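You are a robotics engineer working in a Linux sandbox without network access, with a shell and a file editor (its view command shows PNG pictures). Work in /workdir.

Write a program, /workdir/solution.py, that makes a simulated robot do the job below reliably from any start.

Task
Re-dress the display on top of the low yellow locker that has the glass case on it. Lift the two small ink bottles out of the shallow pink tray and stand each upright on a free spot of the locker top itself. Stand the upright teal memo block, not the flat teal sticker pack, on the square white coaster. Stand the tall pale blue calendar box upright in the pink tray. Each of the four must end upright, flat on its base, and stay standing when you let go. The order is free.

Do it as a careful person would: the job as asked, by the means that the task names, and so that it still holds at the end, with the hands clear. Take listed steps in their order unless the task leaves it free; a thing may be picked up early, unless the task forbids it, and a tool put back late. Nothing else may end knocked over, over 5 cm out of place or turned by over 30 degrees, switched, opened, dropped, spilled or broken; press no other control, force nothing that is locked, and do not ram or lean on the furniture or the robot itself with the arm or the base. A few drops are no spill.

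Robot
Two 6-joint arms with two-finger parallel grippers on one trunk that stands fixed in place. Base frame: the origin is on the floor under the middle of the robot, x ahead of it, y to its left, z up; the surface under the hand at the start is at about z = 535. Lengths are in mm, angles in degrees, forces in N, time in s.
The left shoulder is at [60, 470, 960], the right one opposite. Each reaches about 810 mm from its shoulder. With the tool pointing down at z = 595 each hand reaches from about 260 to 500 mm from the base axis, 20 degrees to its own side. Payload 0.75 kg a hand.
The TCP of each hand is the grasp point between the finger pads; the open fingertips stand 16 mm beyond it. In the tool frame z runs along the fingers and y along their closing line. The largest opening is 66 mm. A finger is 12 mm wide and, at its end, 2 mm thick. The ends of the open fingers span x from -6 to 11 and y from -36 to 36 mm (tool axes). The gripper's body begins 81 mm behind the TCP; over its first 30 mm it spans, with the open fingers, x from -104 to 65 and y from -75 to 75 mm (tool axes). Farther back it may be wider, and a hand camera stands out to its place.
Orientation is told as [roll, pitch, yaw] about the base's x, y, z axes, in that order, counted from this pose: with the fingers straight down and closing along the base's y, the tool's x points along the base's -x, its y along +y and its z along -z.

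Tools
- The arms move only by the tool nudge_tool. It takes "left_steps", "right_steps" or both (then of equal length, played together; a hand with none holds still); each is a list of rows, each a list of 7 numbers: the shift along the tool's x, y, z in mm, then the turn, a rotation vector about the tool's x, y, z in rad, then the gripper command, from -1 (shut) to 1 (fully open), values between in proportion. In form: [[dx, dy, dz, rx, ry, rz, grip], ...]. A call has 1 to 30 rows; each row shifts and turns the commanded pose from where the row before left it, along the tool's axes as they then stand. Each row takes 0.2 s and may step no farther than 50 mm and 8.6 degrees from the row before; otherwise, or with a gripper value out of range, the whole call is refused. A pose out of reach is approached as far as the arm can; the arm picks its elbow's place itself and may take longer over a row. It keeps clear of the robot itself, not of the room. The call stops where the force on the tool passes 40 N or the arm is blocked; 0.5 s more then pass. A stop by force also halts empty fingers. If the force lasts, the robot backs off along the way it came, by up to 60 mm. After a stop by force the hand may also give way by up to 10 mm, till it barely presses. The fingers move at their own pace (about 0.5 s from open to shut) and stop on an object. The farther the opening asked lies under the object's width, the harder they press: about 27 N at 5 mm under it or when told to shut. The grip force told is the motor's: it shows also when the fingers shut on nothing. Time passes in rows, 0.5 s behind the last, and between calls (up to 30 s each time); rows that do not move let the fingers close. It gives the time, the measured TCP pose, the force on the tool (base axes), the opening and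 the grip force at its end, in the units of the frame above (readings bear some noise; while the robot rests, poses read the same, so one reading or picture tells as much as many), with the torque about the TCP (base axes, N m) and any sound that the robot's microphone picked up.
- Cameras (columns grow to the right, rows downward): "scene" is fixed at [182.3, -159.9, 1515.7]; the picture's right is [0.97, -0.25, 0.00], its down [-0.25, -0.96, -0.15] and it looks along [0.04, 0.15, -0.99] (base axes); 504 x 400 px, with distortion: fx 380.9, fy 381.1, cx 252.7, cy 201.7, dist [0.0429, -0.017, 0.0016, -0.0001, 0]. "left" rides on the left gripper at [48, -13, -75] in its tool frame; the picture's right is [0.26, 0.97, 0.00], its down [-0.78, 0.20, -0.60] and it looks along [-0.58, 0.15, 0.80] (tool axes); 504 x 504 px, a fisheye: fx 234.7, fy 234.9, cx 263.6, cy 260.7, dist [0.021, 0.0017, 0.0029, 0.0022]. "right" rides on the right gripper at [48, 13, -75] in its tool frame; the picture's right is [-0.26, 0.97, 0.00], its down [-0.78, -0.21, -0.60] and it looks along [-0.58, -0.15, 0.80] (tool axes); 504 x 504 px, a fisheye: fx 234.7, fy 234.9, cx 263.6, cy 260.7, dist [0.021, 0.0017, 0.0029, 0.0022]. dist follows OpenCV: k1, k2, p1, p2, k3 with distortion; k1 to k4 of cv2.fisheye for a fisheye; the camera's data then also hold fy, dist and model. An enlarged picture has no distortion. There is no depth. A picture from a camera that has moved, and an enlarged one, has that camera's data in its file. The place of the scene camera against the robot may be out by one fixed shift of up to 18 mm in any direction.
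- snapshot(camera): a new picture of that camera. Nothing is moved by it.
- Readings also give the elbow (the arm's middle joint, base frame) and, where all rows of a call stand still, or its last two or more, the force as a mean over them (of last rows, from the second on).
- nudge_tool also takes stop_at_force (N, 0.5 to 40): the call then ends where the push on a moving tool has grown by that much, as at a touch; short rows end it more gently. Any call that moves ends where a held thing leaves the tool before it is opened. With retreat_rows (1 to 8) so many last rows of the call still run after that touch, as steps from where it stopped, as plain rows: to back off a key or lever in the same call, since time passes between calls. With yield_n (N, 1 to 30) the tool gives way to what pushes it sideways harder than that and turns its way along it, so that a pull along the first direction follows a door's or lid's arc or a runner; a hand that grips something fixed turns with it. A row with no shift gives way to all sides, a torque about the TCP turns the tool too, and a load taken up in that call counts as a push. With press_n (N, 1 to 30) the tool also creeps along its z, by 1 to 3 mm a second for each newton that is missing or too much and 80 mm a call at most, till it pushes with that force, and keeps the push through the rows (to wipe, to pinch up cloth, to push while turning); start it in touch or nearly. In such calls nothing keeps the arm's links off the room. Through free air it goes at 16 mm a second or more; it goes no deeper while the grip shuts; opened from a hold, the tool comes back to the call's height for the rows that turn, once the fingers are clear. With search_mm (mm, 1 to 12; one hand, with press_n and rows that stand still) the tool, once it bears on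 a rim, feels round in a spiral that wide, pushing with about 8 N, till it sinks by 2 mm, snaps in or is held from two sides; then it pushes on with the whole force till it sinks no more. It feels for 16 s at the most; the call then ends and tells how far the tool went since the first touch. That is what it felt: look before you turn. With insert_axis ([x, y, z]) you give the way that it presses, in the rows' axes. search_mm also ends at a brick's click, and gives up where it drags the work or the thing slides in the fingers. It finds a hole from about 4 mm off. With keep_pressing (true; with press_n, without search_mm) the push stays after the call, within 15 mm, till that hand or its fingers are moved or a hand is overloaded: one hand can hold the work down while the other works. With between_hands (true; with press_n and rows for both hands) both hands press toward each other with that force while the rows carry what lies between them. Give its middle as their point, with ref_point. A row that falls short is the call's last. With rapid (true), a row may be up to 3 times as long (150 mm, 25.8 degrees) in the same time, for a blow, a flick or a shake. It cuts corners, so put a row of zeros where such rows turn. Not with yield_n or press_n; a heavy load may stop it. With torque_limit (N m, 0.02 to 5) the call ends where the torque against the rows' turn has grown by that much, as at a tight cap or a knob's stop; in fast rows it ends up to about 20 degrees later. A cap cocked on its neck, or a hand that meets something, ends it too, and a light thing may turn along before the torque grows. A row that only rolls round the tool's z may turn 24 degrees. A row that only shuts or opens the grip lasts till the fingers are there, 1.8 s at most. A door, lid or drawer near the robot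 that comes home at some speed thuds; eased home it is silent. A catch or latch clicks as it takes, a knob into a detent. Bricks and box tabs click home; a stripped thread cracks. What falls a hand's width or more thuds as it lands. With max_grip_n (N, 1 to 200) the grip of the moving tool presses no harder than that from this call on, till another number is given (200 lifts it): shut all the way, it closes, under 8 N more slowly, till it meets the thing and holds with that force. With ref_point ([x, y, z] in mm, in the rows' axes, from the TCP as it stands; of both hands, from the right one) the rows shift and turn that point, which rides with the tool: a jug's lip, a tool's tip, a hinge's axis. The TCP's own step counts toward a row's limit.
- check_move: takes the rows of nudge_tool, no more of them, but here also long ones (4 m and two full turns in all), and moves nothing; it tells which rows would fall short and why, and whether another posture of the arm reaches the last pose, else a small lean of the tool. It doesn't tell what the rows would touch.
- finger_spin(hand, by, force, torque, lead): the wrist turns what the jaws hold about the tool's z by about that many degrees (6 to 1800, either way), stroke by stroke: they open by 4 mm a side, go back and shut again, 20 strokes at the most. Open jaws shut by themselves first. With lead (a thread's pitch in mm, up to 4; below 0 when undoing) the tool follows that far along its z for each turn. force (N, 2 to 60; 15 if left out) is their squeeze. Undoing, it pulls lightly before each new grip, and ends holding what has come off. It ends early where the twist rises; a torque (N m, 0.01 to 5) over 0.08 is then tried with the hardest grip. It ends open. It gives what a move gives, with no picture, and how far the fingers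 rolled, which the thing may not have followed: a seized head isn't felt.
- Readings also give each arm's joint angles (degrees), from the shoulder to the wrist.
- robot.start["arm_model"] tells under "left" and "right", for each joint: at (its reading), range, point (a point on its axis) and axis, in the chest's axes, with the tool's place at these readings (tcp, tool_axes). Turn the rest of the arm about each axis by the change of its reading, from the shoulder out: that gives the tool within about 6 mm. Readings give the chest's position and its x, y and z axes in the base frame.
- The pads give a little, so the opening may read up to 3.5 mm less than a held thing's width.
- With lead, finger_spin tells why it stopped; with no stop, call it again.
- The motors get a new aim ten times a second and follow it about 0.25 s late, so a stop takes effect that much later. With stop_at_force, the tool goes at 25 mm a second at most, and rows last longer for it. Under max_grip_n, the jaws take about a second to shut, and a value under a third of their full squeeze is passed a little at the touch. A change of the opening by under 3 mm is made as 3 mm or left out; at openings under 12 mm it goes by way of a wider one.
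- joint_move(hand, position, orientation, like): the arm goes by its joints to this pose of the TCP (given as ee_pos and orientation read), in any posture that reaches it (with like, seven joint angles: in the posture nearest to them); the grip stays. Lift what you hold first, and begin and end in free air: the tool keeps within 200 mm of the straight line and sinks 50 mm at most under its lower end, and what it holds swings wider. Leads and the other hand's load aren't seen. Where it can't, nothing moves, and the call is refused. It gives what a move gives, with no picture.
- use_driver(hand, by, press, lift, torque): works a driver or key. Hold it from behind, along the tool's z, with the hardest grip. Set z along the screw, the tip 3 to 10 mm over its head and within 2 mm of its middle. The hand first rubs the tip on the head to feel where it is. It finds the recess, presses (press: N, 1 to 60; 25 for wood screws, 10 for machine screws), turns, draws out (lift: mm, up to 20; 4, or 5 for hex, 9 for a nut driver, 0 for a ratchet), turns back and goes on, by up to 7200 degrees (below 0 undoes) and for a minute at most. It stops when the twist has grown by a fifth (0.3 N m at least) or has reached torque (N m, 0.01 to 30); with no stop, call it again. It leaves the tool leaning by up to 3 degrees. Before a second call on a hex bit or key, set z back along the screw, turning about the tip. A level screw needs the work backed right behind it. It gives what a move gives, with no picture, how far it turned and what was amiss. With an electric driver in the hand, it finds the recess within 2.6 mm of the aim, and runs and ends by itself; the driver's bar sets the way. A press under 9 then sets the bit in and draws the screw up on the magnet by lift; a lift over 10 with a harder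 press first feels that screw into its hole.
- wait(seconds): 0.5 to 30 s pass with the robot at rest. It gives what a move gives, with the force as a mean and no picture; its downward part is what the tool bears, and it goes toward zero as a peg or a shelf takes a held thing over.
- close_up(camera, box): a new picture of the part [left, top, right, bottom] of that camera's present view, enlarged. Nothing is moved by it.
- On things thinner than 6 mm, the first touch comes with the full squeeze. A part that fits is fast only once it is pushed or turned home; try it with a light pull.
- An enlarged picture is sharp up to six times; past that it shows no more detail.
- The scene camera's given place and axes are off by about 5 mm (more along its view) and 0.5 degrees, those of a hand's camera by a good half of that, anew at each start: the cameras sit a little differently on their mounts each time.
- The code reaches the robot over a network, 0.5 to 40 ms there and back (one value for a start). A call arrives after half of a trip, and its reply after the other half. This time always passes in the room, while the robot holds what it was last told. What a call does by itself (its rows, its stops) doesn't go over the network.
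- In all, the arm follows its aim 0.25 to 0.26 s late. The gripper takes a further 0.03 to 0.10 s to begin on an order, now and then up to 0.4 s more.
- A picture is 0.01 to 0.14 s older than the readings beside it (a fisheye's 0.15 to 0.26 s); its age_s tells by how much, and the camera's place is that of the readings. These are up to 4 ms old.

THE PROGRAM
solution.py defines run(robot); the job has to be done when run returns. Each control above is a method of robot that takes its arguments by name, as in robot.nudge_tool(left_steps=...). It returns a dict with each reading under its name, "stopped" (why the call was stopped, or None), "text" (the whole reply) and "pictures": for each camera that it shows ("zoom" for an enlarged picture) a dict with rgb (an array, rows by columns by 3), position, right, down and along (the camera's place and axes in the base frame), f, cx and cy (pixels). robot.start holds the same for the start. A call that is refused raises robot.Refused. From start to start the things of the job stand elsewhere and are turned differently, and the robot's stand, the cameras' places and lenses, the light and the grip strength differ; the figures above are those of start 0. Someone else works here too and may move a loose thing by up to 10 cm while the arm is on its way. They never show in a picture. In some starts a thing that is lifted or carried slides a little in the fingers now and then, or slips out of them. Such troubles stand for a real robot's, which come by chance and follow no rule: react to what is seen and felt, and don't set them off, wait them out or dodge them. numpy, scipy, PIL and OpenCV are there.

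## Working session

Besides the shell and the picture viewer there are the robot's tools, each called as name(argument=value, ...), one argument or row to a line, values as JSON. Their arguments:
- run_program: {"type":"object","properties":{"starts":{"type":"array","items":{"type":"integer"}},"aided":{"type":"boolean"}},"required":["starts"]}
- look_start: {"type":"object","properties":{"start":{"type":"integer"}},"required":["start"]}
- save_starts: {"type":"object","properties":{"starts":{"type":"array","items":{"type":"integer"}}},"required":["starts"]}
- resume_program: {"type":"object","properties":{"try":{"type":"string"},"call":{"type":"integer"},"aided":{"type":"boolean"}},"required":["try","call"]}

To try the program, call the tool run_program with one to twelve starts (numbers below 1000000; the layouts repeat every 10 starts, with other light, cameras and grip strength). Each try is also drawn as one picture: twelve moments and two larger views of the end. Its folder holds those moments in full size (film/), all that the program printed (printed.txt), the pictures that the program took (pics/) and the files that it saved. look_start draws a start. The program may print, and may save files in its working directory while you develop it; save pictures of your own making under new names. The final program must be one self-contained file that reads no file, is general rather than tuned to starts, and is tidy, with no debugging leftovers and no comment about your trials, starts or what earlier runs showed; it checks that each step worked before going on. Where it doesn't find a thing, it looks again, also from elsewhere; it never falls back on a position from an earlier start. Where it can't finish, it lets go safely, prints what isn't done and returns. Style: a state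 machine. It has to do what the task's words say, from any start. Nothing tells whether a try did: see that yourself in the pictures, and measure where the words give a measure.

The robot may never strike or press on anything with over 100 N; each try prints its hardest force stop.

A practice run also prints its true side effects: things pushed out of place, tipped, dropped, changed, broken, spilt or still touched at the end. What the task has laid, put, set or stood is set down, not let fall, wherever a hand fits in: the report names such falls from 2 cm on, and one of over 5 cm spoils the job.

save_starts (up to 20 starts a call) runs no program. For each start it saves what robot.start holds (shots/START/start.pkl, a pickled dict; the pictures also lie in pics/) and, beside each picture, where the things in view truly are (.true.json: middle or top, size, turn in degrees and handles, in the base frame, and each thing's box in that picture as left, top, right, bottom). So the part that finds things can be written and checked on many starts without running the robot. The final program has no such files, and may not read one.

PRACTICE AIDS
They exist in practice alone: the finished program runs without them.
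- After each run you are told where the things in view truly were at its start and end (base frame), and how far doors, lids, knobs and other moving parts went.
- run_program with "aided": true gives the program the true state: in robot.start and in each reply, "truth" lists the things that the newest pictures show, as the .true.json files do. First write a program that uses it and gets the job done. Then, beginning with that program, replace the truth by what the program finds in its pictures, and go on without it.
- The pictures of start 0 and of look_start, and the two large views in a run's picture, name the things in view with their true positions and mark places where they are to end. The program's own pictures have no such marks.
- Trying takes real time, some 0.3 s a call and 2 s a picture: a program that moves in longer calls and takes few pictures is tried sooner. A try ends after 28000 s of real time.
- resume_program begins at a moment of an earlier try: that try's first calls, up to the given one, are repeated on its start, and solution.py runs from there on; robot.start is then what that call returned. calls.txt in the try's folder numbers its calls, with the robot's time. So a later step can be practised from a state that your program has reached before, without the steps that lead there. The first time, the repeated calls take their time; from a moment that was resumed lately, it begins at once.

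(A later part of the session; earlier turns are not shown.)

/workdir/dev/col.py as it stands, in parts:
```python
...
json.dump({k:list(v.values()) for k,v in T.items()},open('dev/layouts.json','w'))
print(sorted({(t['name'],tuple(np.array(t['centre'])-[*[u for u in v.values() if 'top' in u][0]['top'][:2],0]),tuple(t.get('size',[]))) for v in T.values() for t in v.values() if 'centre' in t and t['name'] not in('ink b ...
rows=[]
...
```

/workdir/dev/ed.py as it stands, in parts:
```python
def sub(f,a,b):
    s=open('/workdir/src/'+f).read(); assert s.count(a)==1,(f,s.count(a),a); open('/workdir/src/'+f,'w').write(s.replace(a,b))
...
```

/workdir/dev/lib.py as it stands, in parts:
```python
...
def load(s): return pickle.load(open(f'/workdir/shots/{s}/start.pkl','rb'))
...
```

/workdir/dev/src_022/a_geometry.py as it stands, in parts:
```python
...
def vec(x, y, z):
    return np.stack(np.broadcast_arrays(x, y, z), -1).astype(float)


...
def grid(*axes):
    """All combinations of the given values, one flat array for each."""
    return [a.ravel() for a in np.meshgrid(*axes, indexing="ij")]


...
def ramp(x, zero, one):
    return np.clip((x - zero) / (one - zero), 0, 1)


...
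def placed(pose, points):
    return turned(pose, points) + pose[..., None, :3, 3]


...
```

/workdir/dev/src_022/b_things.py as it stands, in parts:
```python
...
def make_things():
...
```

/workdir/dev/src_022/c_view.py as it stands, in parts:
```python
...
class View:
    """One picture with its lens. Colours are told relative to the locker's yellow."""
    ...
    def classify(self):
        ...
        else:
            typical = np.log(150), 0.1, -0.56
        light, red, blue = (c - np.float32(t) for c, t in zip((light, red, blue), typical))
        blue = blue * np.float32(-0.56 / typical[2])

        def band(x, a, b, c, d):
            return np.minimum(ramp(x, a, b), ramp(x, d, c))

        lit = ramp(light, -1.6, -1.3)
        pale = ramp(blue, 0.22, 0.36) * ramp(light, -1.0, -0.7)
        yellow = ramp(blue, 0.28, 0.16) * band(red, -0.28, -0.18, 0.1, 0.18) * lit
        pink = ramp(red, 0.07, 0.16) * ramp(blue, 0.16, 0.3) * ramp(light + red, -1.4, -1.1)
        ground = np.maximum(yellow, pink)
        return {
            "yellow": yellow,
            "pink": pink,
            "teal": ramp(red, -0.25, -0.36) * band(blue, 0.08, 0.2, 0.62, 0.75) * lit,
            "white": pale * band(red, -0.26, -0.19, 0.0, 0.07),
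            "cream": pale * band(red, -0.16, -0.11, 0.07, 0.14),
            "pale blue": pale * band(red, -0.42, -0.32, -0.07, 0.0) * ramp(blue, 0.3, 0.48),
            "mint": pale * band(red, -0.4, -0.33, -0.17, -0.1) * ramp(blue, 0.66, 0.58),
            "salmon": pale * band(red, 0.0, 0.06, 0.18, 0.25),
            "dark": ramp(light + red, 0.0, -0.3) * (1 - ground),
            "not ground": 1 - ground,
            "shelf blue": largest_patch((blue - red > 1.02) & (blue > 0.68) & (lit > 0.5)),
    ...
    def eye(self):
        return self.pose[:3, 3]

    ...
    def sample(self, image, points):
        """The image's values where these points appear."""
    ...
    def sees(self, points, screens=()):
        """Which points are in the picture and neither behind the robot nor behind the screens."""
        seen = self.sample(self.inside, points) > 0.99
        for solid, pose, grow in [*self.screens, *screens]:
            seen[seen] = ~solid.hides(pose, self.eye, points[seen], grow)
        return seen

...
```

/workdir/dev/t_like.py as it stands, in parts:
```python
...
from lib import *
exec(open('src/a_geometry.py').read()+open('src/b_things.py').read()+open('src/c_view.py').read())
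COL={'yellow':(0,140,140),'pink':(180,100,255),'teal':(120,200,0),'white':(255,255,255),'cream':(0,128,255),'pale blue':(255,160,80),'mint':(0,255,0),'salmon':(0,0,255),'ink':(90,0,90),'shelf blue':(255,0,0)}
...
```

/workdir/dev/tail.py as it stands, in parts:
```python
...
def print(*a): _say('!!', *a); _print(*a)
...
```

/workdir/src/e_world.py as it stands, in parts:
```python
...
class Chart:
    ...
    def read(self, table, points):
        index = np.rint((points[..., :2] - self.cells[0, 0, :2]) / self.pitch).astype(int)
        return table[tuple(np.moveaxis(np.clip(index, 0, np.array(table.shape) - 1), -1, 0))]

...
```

View /workdir/view/o.png

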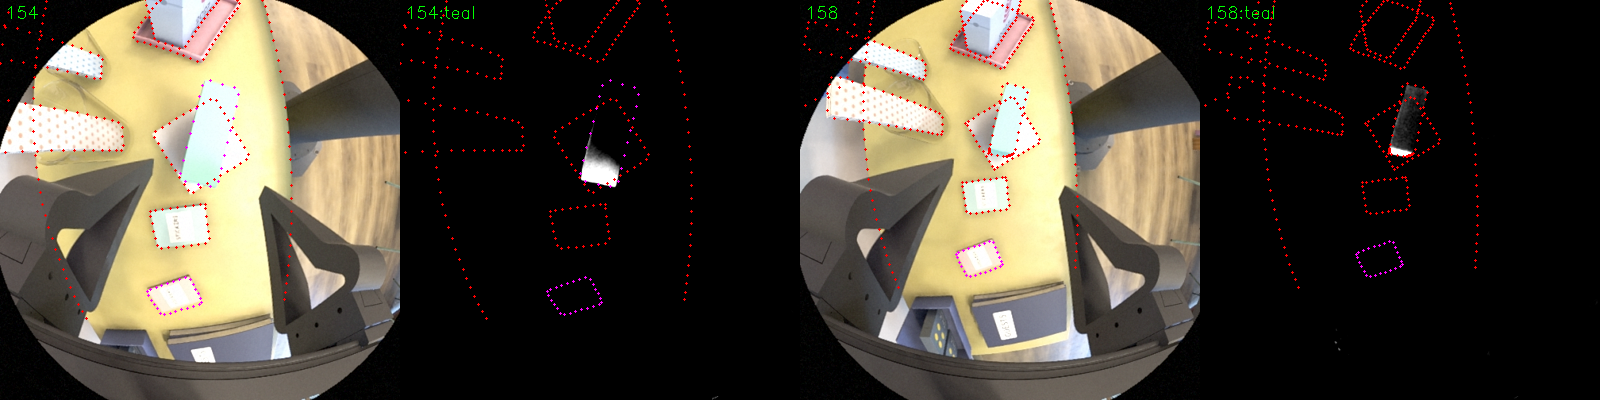

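```bash
cd /workdir && cat > dev/t_clip.py <<'E'
import pickle,glob,sys,numpy as np,cv2,collections
sys.path.insert(0,'/workdir'); from solution import *
import builtins; print=builtins.print
np.set_printoptions(precision=2,suppress=True,linewidth=200)
T={t.name:t for t in make_things()}; S=collections.defaultdict(list)
for run in sorted(r for g in sys.argv[1:] for r in glob.glob('/workdir/runs/'+g)):
    D=pickle.load(open(run+'/log.pkl','rb'))
    for n,(name,k,r) in enumerate(D['log'],1):
        if name!='snapshot' or 'belief' not in r: continue
        pic=r['pictures'][k['camera']]; v=View.__new__(View); v.lens=pic; v.f=pic['f']; v.pose=r['belief']['view']; v.screens=[]
        rgb=cv2.GaussianBlur(pic['rgb'].astype(np.float32),(0,0),.7); log=np.log(rgb+6)
        light,red,blue=log[...,1],log[...,0]-log[...,1],log[...,2]-log[...,1]
        top=(blue<-.35)&(np.abs(red-.07)<.2)&(light>np.log(50))
        if top.sum()<500: continue
        top&=light>=np.percentile(light[top],40); ty=[np.median(c[top]) for c in(light,red,blue)]
        v.inside=np.ones(light.shape,np.float32); row,col=np.indices(light.shape); v.inside*=np.hypot(col-pic['cx'],row-pic['cy'])<pic['f']*.9
        B=r['belief']['things']
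        for nm,half in(('memo block',(30,7,100)),('calendar box',(45,12,110)),('coaster',(35,35,4)),('teal sticker pack',(20,28,8))):
            if nm not in B: continue
            P=placed(B[nm][0],vec(*grid(np.linspace(-1,1,5)*half[0],np.linspace(-1,1,3)*half[1]),half[2]))
            if v.eye[2]<P[:,2].max()+60 or np.linalg.norm(v.eye-P[7])>1100: continue
            ok=v.sees(P,[(s,B[o][0],4) for o in B if o not in(nm,'locker') for s in T[o].solids])
            if ok.sum()<10: continue
            c=np.median(v.sample(rgb,P[ok]),0)
            if c[1]<120: continue
            l=np.log(c+6); S[nm].append((c[1],l[1]-ty[0],l[0]-l[1]-ty[1],(l[2]-l[1]-ty[2])*-.56/ty[2],ty[1],ty[2],np.exp(ty[0]),int(run[-2:]),n,k['camera'][0]=='s'))
pickle.dump(dict(S),open('dev/clip.pkl','wb'))
for nm,a in S.items():
    a=np.array(a); print(nm)
    for lo,hi in((120,200),(200,225),(225,240),(240,248),(248,256)):
        b=a[(a[:,0]>=lo)&(a[:,0]<hi)]
        if len(b): print('  G',lo,len(b),'red',np.percentile(b[:,2],[1,10,50,90,99]),'blue',np.percentile(b[:,3],[1,10,50,90,99]))
E
OMP_NUM_THREADS=1 timeout 550 python3 dev/t_clip.py '019*' '020*' '023*' '018*' | head -40
```

```text
calendar box
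  G 120 176 red [-0.16 -0.16 -0.15 -0.14 -0.13] blue [0.5  0.52 0.58 0.62 0.65]
  G 200 92 red [-0.15 -0.15 -0.14 -0.13 -0.12] blue [0.52 0.53 0.58 0.62 0.64]
  G 225 24 red [-0.15 -0.14 -0.13 -0.13 -0.13] blue [0.52 0.52 0.56 0.6  0.62]
  G 240 8 red [-0.14 -0.14 -0.13 -0.12 -0.12] blue [0.57 0.57 0.58 0.59 0.6 ]
  G 248 3 red [-0.14 -0.14 -0.12 -0.12 -0.12] blue [0.55 0.55 0.56 0.56 0.56]
coaster
  G 120 137 red [-0.32 -0.26 -0.11 -0.06 -0.05] blue [0.44 0.46 0.56 0.68 0.77]
  G 200 88 red [-0.32 -0.13 -0.06 -0.06 -0.05] blue [0.42 0.46 0.49 0.56 0.74]
  G 225 61 red [-0.34 -0.08 -0.06 -0.06 -0.05] blue [0.46 0.47 0.5  0.53 0.66]
  G 240 20 red [-0.32 -0.3  -0.07 -0.06 -0.06] blue [0.47 0.48 0.51 0.59 0.61]
  G 248 42 red [-0.36 -0.13 -0.09 -0.07 -0.05] blue [0.45 0.5  0.54 0.56 0.57]
teal sticker pack
  G 120 351 red [-0.25 -0.24 -0.23 -0.21 -0.1 ] blue [0.37 0.42 0.46 0.49 0.51]
  G 200 109 red [-0.24 -0.24 -0.22 -0.2  -0.15] blue [0.4  0.42 0.46 0.5  0.51]
  G 225 21 red [-0.24 -0.23 -0.22 -0.18 -0.15] blue [0.4  0.41 0.44 0.48 0.54]
  G 240 4 red [-0.23 -0.22 -0.2  -0.17 -0.17] blue [0.43 0.43 0.46 0.48 0.49]
  G 248 4 red [-0.2  -0.19 -0.16 -0.1  -0.09] blue [0.48 0.48 0.52 0.55 0.56]
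memo block
  G 120 251 red [-0.52 -0.49 -0.45 -0.41 -0.38] blue [0.34 0.37 0.42 0.47 0.51]
  G 200 50 red [-0.46 -0.44 -0.41 -0.39 -0.38] blue [0.38 0.38 0.41 0.44 0.46]
  G 225 10 red [-0.43 -0.42 -0.39 -0.39 -0.38] blue [0.39 0.39 0.41 0.43 0.44]
  G 240 2 red [-0.38 -0.38 -0.38 -0.38 -0.38] blue [0.39 0.39 0.39 0.39 0.39]
  G 248 4 red [-0.39 -0.38 -0.32 -0.23 -0.22] blue [0.39 0.4  0.48 0.56 0.56]
```

```bash
cd /workdir && python3 - <<'E'
exec(open('dev/ed.py').read())
sub('c_view.py','''        lit = ramp(light, -1.6, -1.3)
''','''        lit = ramp(light, -1.6, -1.3)
        bleached = ramp(log[..., 1], np.log(246), np.log(259))
''')
sub('c_view.py','''"teal": ramp(red, -0.25, -0.36) *''','''"teal": ramp(red - 0.13 * bleached, -0.25, -0.36) *''')
E
dev/build.sh; SZ=400 COLS=4 python3 dev/show.py '023*94' 154:teal 158:teal 146 146:teal 2>&1 | tail -3; cat dev/t_first.py | head -30
```

```text
1861 solution.py
"""t_first.py RUNGLOB...: redo the first survey of logged runs, compare with the layout's truth"""
exec(open('/workdir/dev/env.py').read())
import multiprocessing as mp
cv2.setNumThreads(1)
def one(run):
    D=pickle.load(open(run+'/log.pkl','rb')); w=World(Fake(D['start'])); cams={c.name:c for c in [w.scene,*w.arms]}; s=int(run.split('start')[1])
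    lines=open(run+'/log.txt').read().split('== choose')[0].splitlines(); N=max(int(l.split()[0][1:]) for l in lines if l.startswith('#')); looks=0; t0=time.time()
    for name,k,r in D['log'][:N]:
        if name!='snapshot':
            for a in w.arms: a.take(r)
            continue
        w.robot.snapshot=lambda camera:r; w.look(cams[k['camera']],w.things.values()); looks+=1
        miss=[t.name[:3] for t in w.things.values() if not t.known and 'sticker' not in t.name]
        if not miss: break
    E=errs(w,LAY[str(s%10)]); ref=E['tray'][:2] if E['tray'] is not None else 0
    return '%s looks %d %.0fs miss %s '%(run[-11:],looks,time.time()-t0,miss)+' '.join('%s %.0f/%.0f'%(k[:3],np.linalg.norm(v[:2]-ref),v[2]) for k,v in E.items() if v is not None and (np.linalg.norm(v[:2]-ref)>4.5 or abs(v[2])>6))
if __name__=='__main__':
    runs=sorted(r for g in sys.argv[1:] for r in glob.glob('/workdir/runs/'+g))
    for o in mp.Pool(2).imap(one,runs): print(o,flush=True)
```

View /workdir/view/o.png

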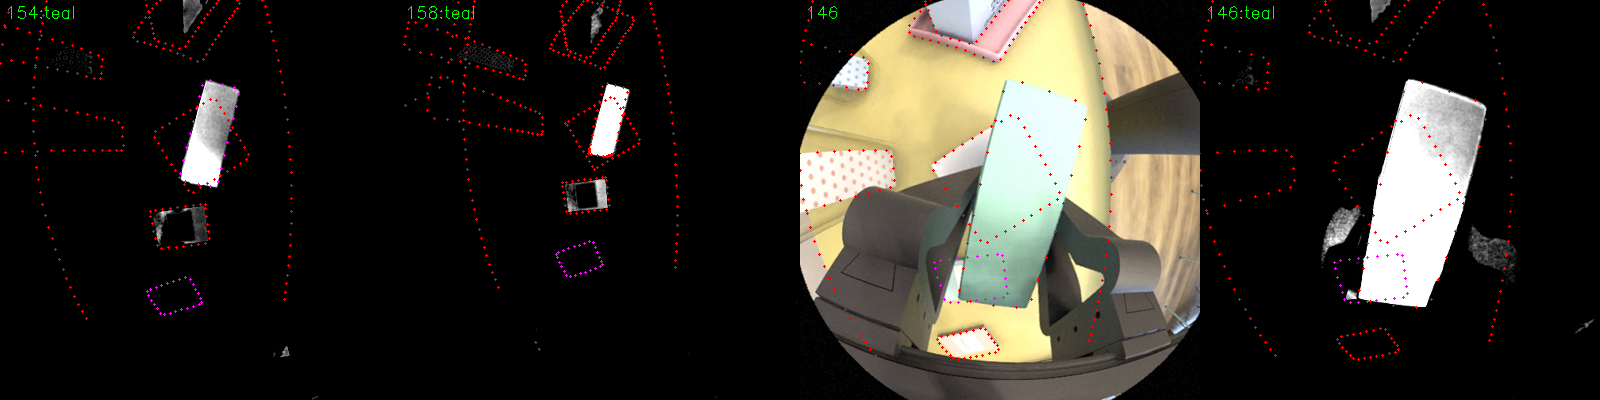

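save_starts(
  starts=[1000,1001,1002,1003,1004,1005,1006,1007,1008,1009,1010,1011,1012,1013,1014,1015,1016,1017,1018,1019],
)

```text
shots/1000: start.pkl, pics/000_scene.true.json, pics/000_right.true.json, pics/000_left.true.json
shots/1001: start.pkl, pics/000_scene.true.json, pics/000_right.true.json, pics/000_left.true.json
shots/1002: start.pkl, pics/000_scene.true.json, pics/000_right.true.json, pics/000_left.true.json
shots/1003: start.pkl, pics/000_scene.true.json, pics/000_right.true.json, pics/000_left.true.json
shots/1004: start.pkl, pics/000_scene.true.json, pics/000_right.true.json, pics/000_left.true.json
shots/1005: start.pkl, pics/000_scene.true.json, pics/000_right.true.json, pics/000_left.true.json
shots/1006: start.pkl, pics/000_scene.true.json, pics/000_right.true.json, pics/000_left.true.json
shots/1007: start.pkl, pics/000_scene.true.json, pics/000_right.true.json, pics/000_left.true.json
shots/1008: start.pkl, pics/000_scene.true.json, pics/000_right.true.json, pics/000_left.true.json
shots/1009: start.pkl, pics/000_scene.true.json, pics/000_right.true.json, pics/000_left.true.json
shots/1010: start.pkl, pics/000_scene.true.json, pics/000_right.true.json, pics/000_left.true.json
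shots/1011: start.pkl, pics/000_scene.true.json, pics/000_right.true.json, pics/000_left.true.json
shots/1012: start.pkl, pics/000_scene.true.json, pics/000_right.true.json, pics/000_left.true.json
shots/1013: start.pkl, pics/000_scene.true.json, pics/000_right.true.json, pics/000_left.true.json
shots/1014: start.pkl, pics/000_scene.true.json, pics/000_right.true.json, pics/000_left.true.json
shots/1015: start.pkl, pics/000_scene.true.json, pics/000_right.true.json, pics/000_left.true.json
shots/1016: start.pkl, pics/000_scene.true.json, pics/000_right.true.json, pics/000_left.true.json
shots/1017: start.pkl, pics/000_scene.true.json, pics/000_right.true.json, pics/000_left.true.json
shots/1018: start.pkl, pics/000_scene.true.json, pics/000_right.true.json, pics/000_left.true.json
shots/1019: start.pkl, pics/000_scene.true.json, pics/000_right.true.json, pics/000_left.true.json
```

save_starts(
  starts=[1020,1021,1022,1023,1024,1025,1026,1027,1028,1029,1030,1031,1032,1033,1034,1035,1036,1037,1038,1039],
)

```text
shots/1020: start.pkl, pics/000_scene.true.json, pics/000_right.true.json, pics/000_left.true.json
shots/1021: start.pkl, pics/000_scene.true.json, pics/000_right.true.json, pics/000_left.true.json
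shots/1022: start.pkl, pics/000_scene.true.json, pics/000_right.true.json, pics/000_left.true.json
shots/1023: start.pkl, pics/000_scene.true.json, pics/000_right.true.json, pics/000_left.true.json
shots/1024: start.pkl, pics/000_scene.true.json, pics/000_right.true.json, pics/000_left.true.json
shots/1025: start.pkl, pics/000_scene.true.json, pics/000_right.true.json, pics/000_left.true.json
shots/1026: start.pkl, pics/000_scene.true.json, pics/000_right.true.json, pics/000_left.true.json
shots/1027: start.pkl, pics/000_scene.true.json, pics/000_right.true.json, pics/000_left.true.json
shots/1028: start.pkl, pics/000_scene.true.json, pics/000_right.true.json, pics/000_left.true.json
shots/1029: start.pkl, pics/000_scene.true.json, pics/000_right.true.json, pics/000_left.true.json
shots/1030: start.pkl, pics/000_scene.true.json, pics/000_right.true.json, pics/000_left.true.json
shots/1031: start.pkl, pics/000_scene.true.json, pics/000_right.true.json, pics/000_left.true.json
shots/1032: start.pkl, pics/000_scene.true.json, pics/000_right.true.json, pics/000_left.true.json
shots/1033: start.pkl, pics/000_scene.true.json, pics/000_right.true.json, pics/000_left.true.json
shots/1034: start.pkl, pics/000_scene.true.json, pics/000_right.true.json, pics/000_left.true.json
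shots/1035: start.pkl, pics/000_scene.true.json, pics/000_right.true.json, pics/000_left.true.json
shots/1036: start.pkl, pics/000_scene.true.json, pics/000_right.true.json, pics/000_left.true.json
shots/1037: start.pkl, pics/000_scene.true.json, pics/000_right.true.json, pics/000_left.true.json
shots/1038: start.pkl, pics/000_scene.true.json, pics/000_right.true.json, pics/000_left.true.json
shots/1039: start.pkl, pics/000_scene.true.json, pics/000_right.true.json, pics/000_left.true.json
```

save_starts(
  starts=[1040,1041,1042,1043,1044,1045,1046,1047,1048,1049,1050,1051,1052,1053,1054,1055,1056,1057,1058,1059],
)

```text
shots/1040: start.pkl, pics/000_scene.true.json, pics/000_right.true.json, pics/000_left.true.json
shots/1041: start.pkl, pics/000_scene.true.json, pics/000_right.true.json, pics/000_left.true.json
shots/1042: start.pkl, pics/000_scene.true.json, pics/000_right.true.json, pics/000_left.true.json
shots/1043: start.pkl, pics/000_scene.true.json, pics/000_right.true.json, pics/000_left.true.json
shots/1044: start.pkl, pics/000_scene.true.json, pics/000_right.true.json, pics/000_left.true.json
shots/1045: start.pkl, pics/000_scene.true.json, pics/000_right.true.json, pics/000_left.true.json
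shots/1046: start.pkl, pics/000_scene.true.json, pics/000_right.true.json, pics/000_left.true.json
shots/1047: start.pkl, pics/000_scene.true.json, pics/000_right.true.json, pics/000_left.true.json
shots/1048: start.pkl, pics/000_scene.true.json, pics/000_right.true.json, pics/000_left.true.json
shots/1049: start.pkl, pics/000_scene.true.json, pics/000_right.true.json, pics/000_left.true.json
shots/1050: start.pkl, pics/000_scene.true.json, pics/000_right.true.json, pics/000_left.true.json
shots/1051: start.pkl, pics/000_scene.true.json, pics/000_right.true.json, pics/000_left.true.json
shots/1052: start.pkl, pics/000_scene.true.json, pics/000_right.true.json, pics/000_left.true.json
shots/1053: start.pkl, pics/000_scene.true.json, pics/000_right.true.json, pics/000_left.true.json
shots/1054: start.pkl, pics/000_scene.true.json, pics/000_right.true.json, pics/000_left.true.json
shots/1055: start.pkl, pics/000_scene.true.json, pics/000_right.true.json, pics/000_left.true.json
shots/1056: start.pkl, pics/000_scene.true.json, pics/000_right.true.json, pics/000_left.true.json
shots/1057: start.pkl, pics/000_scene.true.json, pics/000_right.true.json, pics/000_left.true.json
shots/1058: start.pkl, pics/000_scene.true.json, pics/000_right.true.json, pics/000_left.true.json
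shots/1059: start.pkl, pics/000_scene.true.json, pics/000_right.true.json, pics/000_left.true.json
```

save_starts(
  starts=[1060,1061,1062,1063,1064,1065,1066,1067,1068,1069,1070,1071,1072,1073,1074,1075,1076,1077,1078,1079],
)

```text
shots/1060: start.pkl, pics/000_scene.true.json, pics/000_right.true.json, pics/000_left.true.json
shots/1061: start.pkl, pics/000_scene.true.json, pics/000_right.true.json, pics/000_left.true.json
shots/1062: start.pkl, pics/000_scene.true.json, pics/000_right.true.json, pics/000_left.true.json
shots/1063: start.pkl, pics/000_scene.true.json, pics/000_right.true.json, pics/000_left.true.json
shots/1064: start.pkl, pics/000_scene.true.json, pics/000_right.true.json, pics/000_left.true.json
shots/1065: start.pkl, pics/000_scene.true.json, pics/000_right.true.json, pics/000_left.true.json
shots/1066: start.pkl, pics/000_scene.true.json, pics/000_right.true.json, pics/000_left.true.json
shots/1067: start.pkl, pics/000_scene.true.json, pics/000_right.true.json, pics/000_left.true.json
shots/1068: start.pkl, pics/000_scene.true.json, pics/000_right.true.json, pics/000_left.true.json
shots/1069: start.pkl, pics/000_scene.true.json, pics/000_right.true.json, pics/000_left.true.json
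shots/1070: start.pkl, pics/000_scene.true.json, pics/000_right.true.json, pics/000_left.true.json
shots/1071: start.pkl, pics/000_scene.true.json, pics/000_right.true.json, pics/000_left.true.json
shots/1072: start.pkl, pics/000_scene.true.json, pics/000_right.true.json, pics/000_left.true.json
shots/1073: start.pkl, pics/000_scene.true.json, pics/000_right.true.json, pics/000_left.true.json
shots/1074: start.pkl, pics/000_scene.true.json, pics/000_right.true.json, pics/000_left.true.json
shots/1075: start.pkl, pics/000_scene.true.json, pics/000_right.true.json, pics/000_left.true.json
shots/1076: start.pkl, pics/000_scene.true.json, pics/000_right.true.json, pics/000_left.true.json
shots/1077: start.pkl, pics/000_scene.true.json, pics/000_right.true.json, pics/000_left.true.json
shots/1078: start.pkl, pics/000_scene.true.json, pics/000_right.true.json, pics/000_left.true.json
shots/1079: start.pkl, pics/000_scene.true.json, pics/000_right.true.json, pics/000_left.true.json
```

save_starts(
  starts=[1080,1081,1082,1083,1084,1085,1086,1087,1088,1089,1090,1091,1092,1093,1094,1095,1096,1097,1098,1099],
)

```text
shots/1080: start.pkl, pics/000_scene.true.json, pics/000_right.true.json, pics/000_left.true.json
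shots/1081: start.pkl, pics/000_scene.true.json, pics/000_right.true.json, pics/000_left.true.json
shots/1082: start.pkl, pics/000_scene.true.json, pics/000_right.true.json, pics/000_left.true.json
shots/1083: start.pkl, pics/000_scene.true.json, pics/000_right.true.json, pics/000_left.true.json
shots/1084: start.pkl, pics/000_scene.true.json, pics/000_right.true.json, pics/000_left.true.json
shots/1085: start.pkl, pics/000_scene.true.json, pics/000_right.true.json, pics/000_left.true.json
shots/1086: start.pkl, pics/000_scene.true.json, pics/000_right.true.json, pics/000_left.true.json
shots/1087: start.pkl, pics/000_scene.true.json, pics/000_right.true.json, pics/000_left.true.json
shots/1088: start.pkl, pics/000_scene.true.json, pics/000_right.true.json, pics/000_left.true.json
shots/1089: start.pkl, pics/000_scene.true.json, pics/000_right.true.json, pics/000_left.true.json
shots/1090: start.pkl, pics/000_scene.true.json, pics/000_right.true.json, pics/000_left.true.json
shots/1091: start.pkl, pics/000_scene.true.json, pics/000_right.true.json, pics/000_left.true.json
shots/1092: start.pkl, pics/000_scene.true.json, pics/000_right.true.json, pics/000_left.true.json
shots/1093: start.pkl, pics/000_scene.true.json, pics/000_right.true.json, pics/000_left.true.json
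shots/1094: start.pkl, pics/000_scene.true.json, pics/000_right.true.json, pics/000_left.true.json
shots/1095: start.pkl, pics/000_scene.true.json, pics/000_right.true.json, pics/000_left.true.json
shots/1096: start.pkl, pics/000_scene.true.json, pics/000_right.true.json, pics/000_left.true.json
shots/1097: start.pkl, pics/000_scene.true.json, pics/000_right.true.json, pics/000_left.true.json
shots/1098: start.pkl, pics/000_scene.true.json, pics/000_right.true.json, pics/000_left.true.json
shots/1099: start.pkl, pics/000_scene.true.json, pics/000_right.true.json, pics/000_left.true.json
```

```bash
cd /workdir && cat > dev/t_rank.py <<'E'
import pickle,glob,sys,numpy as np,cv2
np.set_printoptions(precision=2,suppress=True,linewidth=200)
rows=[]
def stats(s,start):
    for cam in('scene','left','right'):
        rgb=start['pictures'][cam]['rgb'].astype(np.float32); b=cv2.GaussianBlur(rgb,(0,0),.7); log=np.log(b+6)
        light,red,blue=log[...,1],log[...,0]-log[...,1],log[...,2]-log[...,1]
        top=(blue<-.35)&(np.abs(red-.07)<.2)&(light>np.log(50))
        if top.sum()<500: print('no top',s,cam); continue
        top&=light>=np.percentile(light[top],40); t=[np.median(c[top]) for c in(light,red,blue)]
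        inner=cv2.erode(top.astype(np.uint8),np.ones((7,7)))>0
        noise=np.std((rgb-cv2.GaussianBlur(rgb,(0,0),1.5))[inner][:,1])/np.exp(t[0])*100 if inner.any() else 0
        g=lambda s:np.percentile(np.hypot(*np.gradient(cv2.GaussianBlur(rgb[...,1],(0,0),s))),99.5)
        rows.append((s,('scene','left','right').index(cam),np.exp(t[0]),t[1],t[2],noise,g(.6)/g(2)))
for s in range(1000,1100): stats(s,pickle.load(open(f'shots/{s}/start.pkl','rb')))
stats(94,pickle.load(open(glob.glob('runs/023*94/log.pkl')[0],'rb'))['start'])
a=np.array(rows); print(a[-3:])
for cams,nm in(([0],'scene'),([1],'left'),([2],'right')):
    b=a[np.isin(a[:,1],cams)]
    for k,w in enumerate(('light','red','blue','noise','sharp'),2):
        o=np.argsort(b[:,k]); print(nm,w,'med %.2f'%np.median(b[:,k]),'low',[(int(b[i,0]),round(b[i,k],2)) for i in o[:2]],'high',[(int(b[i,0]),round(b[i,k],2)) for i in o[-2:]])
E
python3 dev/t_rank.py | sed 's/np.float64//g' | head -30
```

```text
[[ 94.     0.   188.22   0.09  -0.48   0.67   2.23]
 [ 94.     1.   221.81   0.12  -0.53   0.61   1.94]
 [ 94.     2.   192.     0.13  -0.57   0.62   2.12]]
scene light med 150.11 low [(1037, (111.19)), (1067, (116.51))] high [(1084, (191.9)), (1049, (208.86))]
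scene red med 0.10 low [(1041, (0.01)), (1046, (0.02))] high [(1091, (0.16)), (1065, (0.17))]
scene blue med -0.56 low [(1014, (-0.65)), (1072, (-0.65))] high [(1084, (-0.45)), (1068, (-0.45))]
scene noise med 0.89 low [(1049, (0.45)), (1069, (0.46))] high [(1055, (1.85)), (1057, (2.57))]
scene sharp med 2.22 low [(1019, (1.91)), (1084, (1.92))] high [(1086, (2.62)), (1049, (2.71))]
left light med 160.92 low [(1026, (114.51)), (1075, (130.01))] high [(94, (221.81)), (1063, (224.35))]
left red med 0.10 low [(1080, (0.0)), (1086, (0.03))] high [(1024, (0.17)), (1089, (0.17))]
left blue med -0.57 low [(1056, (-0.63)), (1092, (-0.62))] high [(1080, (-0.48)), (1021, (-0.47))]
left noise med 0.79 low [(1022, (0.41)), (1036, (0.41))] high [(1020, (1.48)), (1026, (1.57))]
left sharp med 1.94 low [(1037, (1.61)), (1057, (1.61))] high [(1081, (2.29)), (1078, (2.32))]
right light med 152.43 low [(1008, (116.08)), (1027, (119.77))] high [(94, (192.0)), (1099, (198.13))]
right red med 0.11 low [(1077, (0.05)), (1079, (0.05))] high [(1071, (0.17)), (1040, (0.18))]
right blue med -0.56 low [(1040, (-0.64)), (1056, (-0.63))] high [(1021, (-0.47)), (1077, (-0.46))]
right noise med 0.82 low [(1033, (0.43)), (1073, (0.45))] high [(1023, (1.53)), (1008, (1.71))]
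right sharp med 1.94 low [(1053, (1.53)), (1026, (1.54))] high [(1074, (2.24)), (1031, (2.24))]
```

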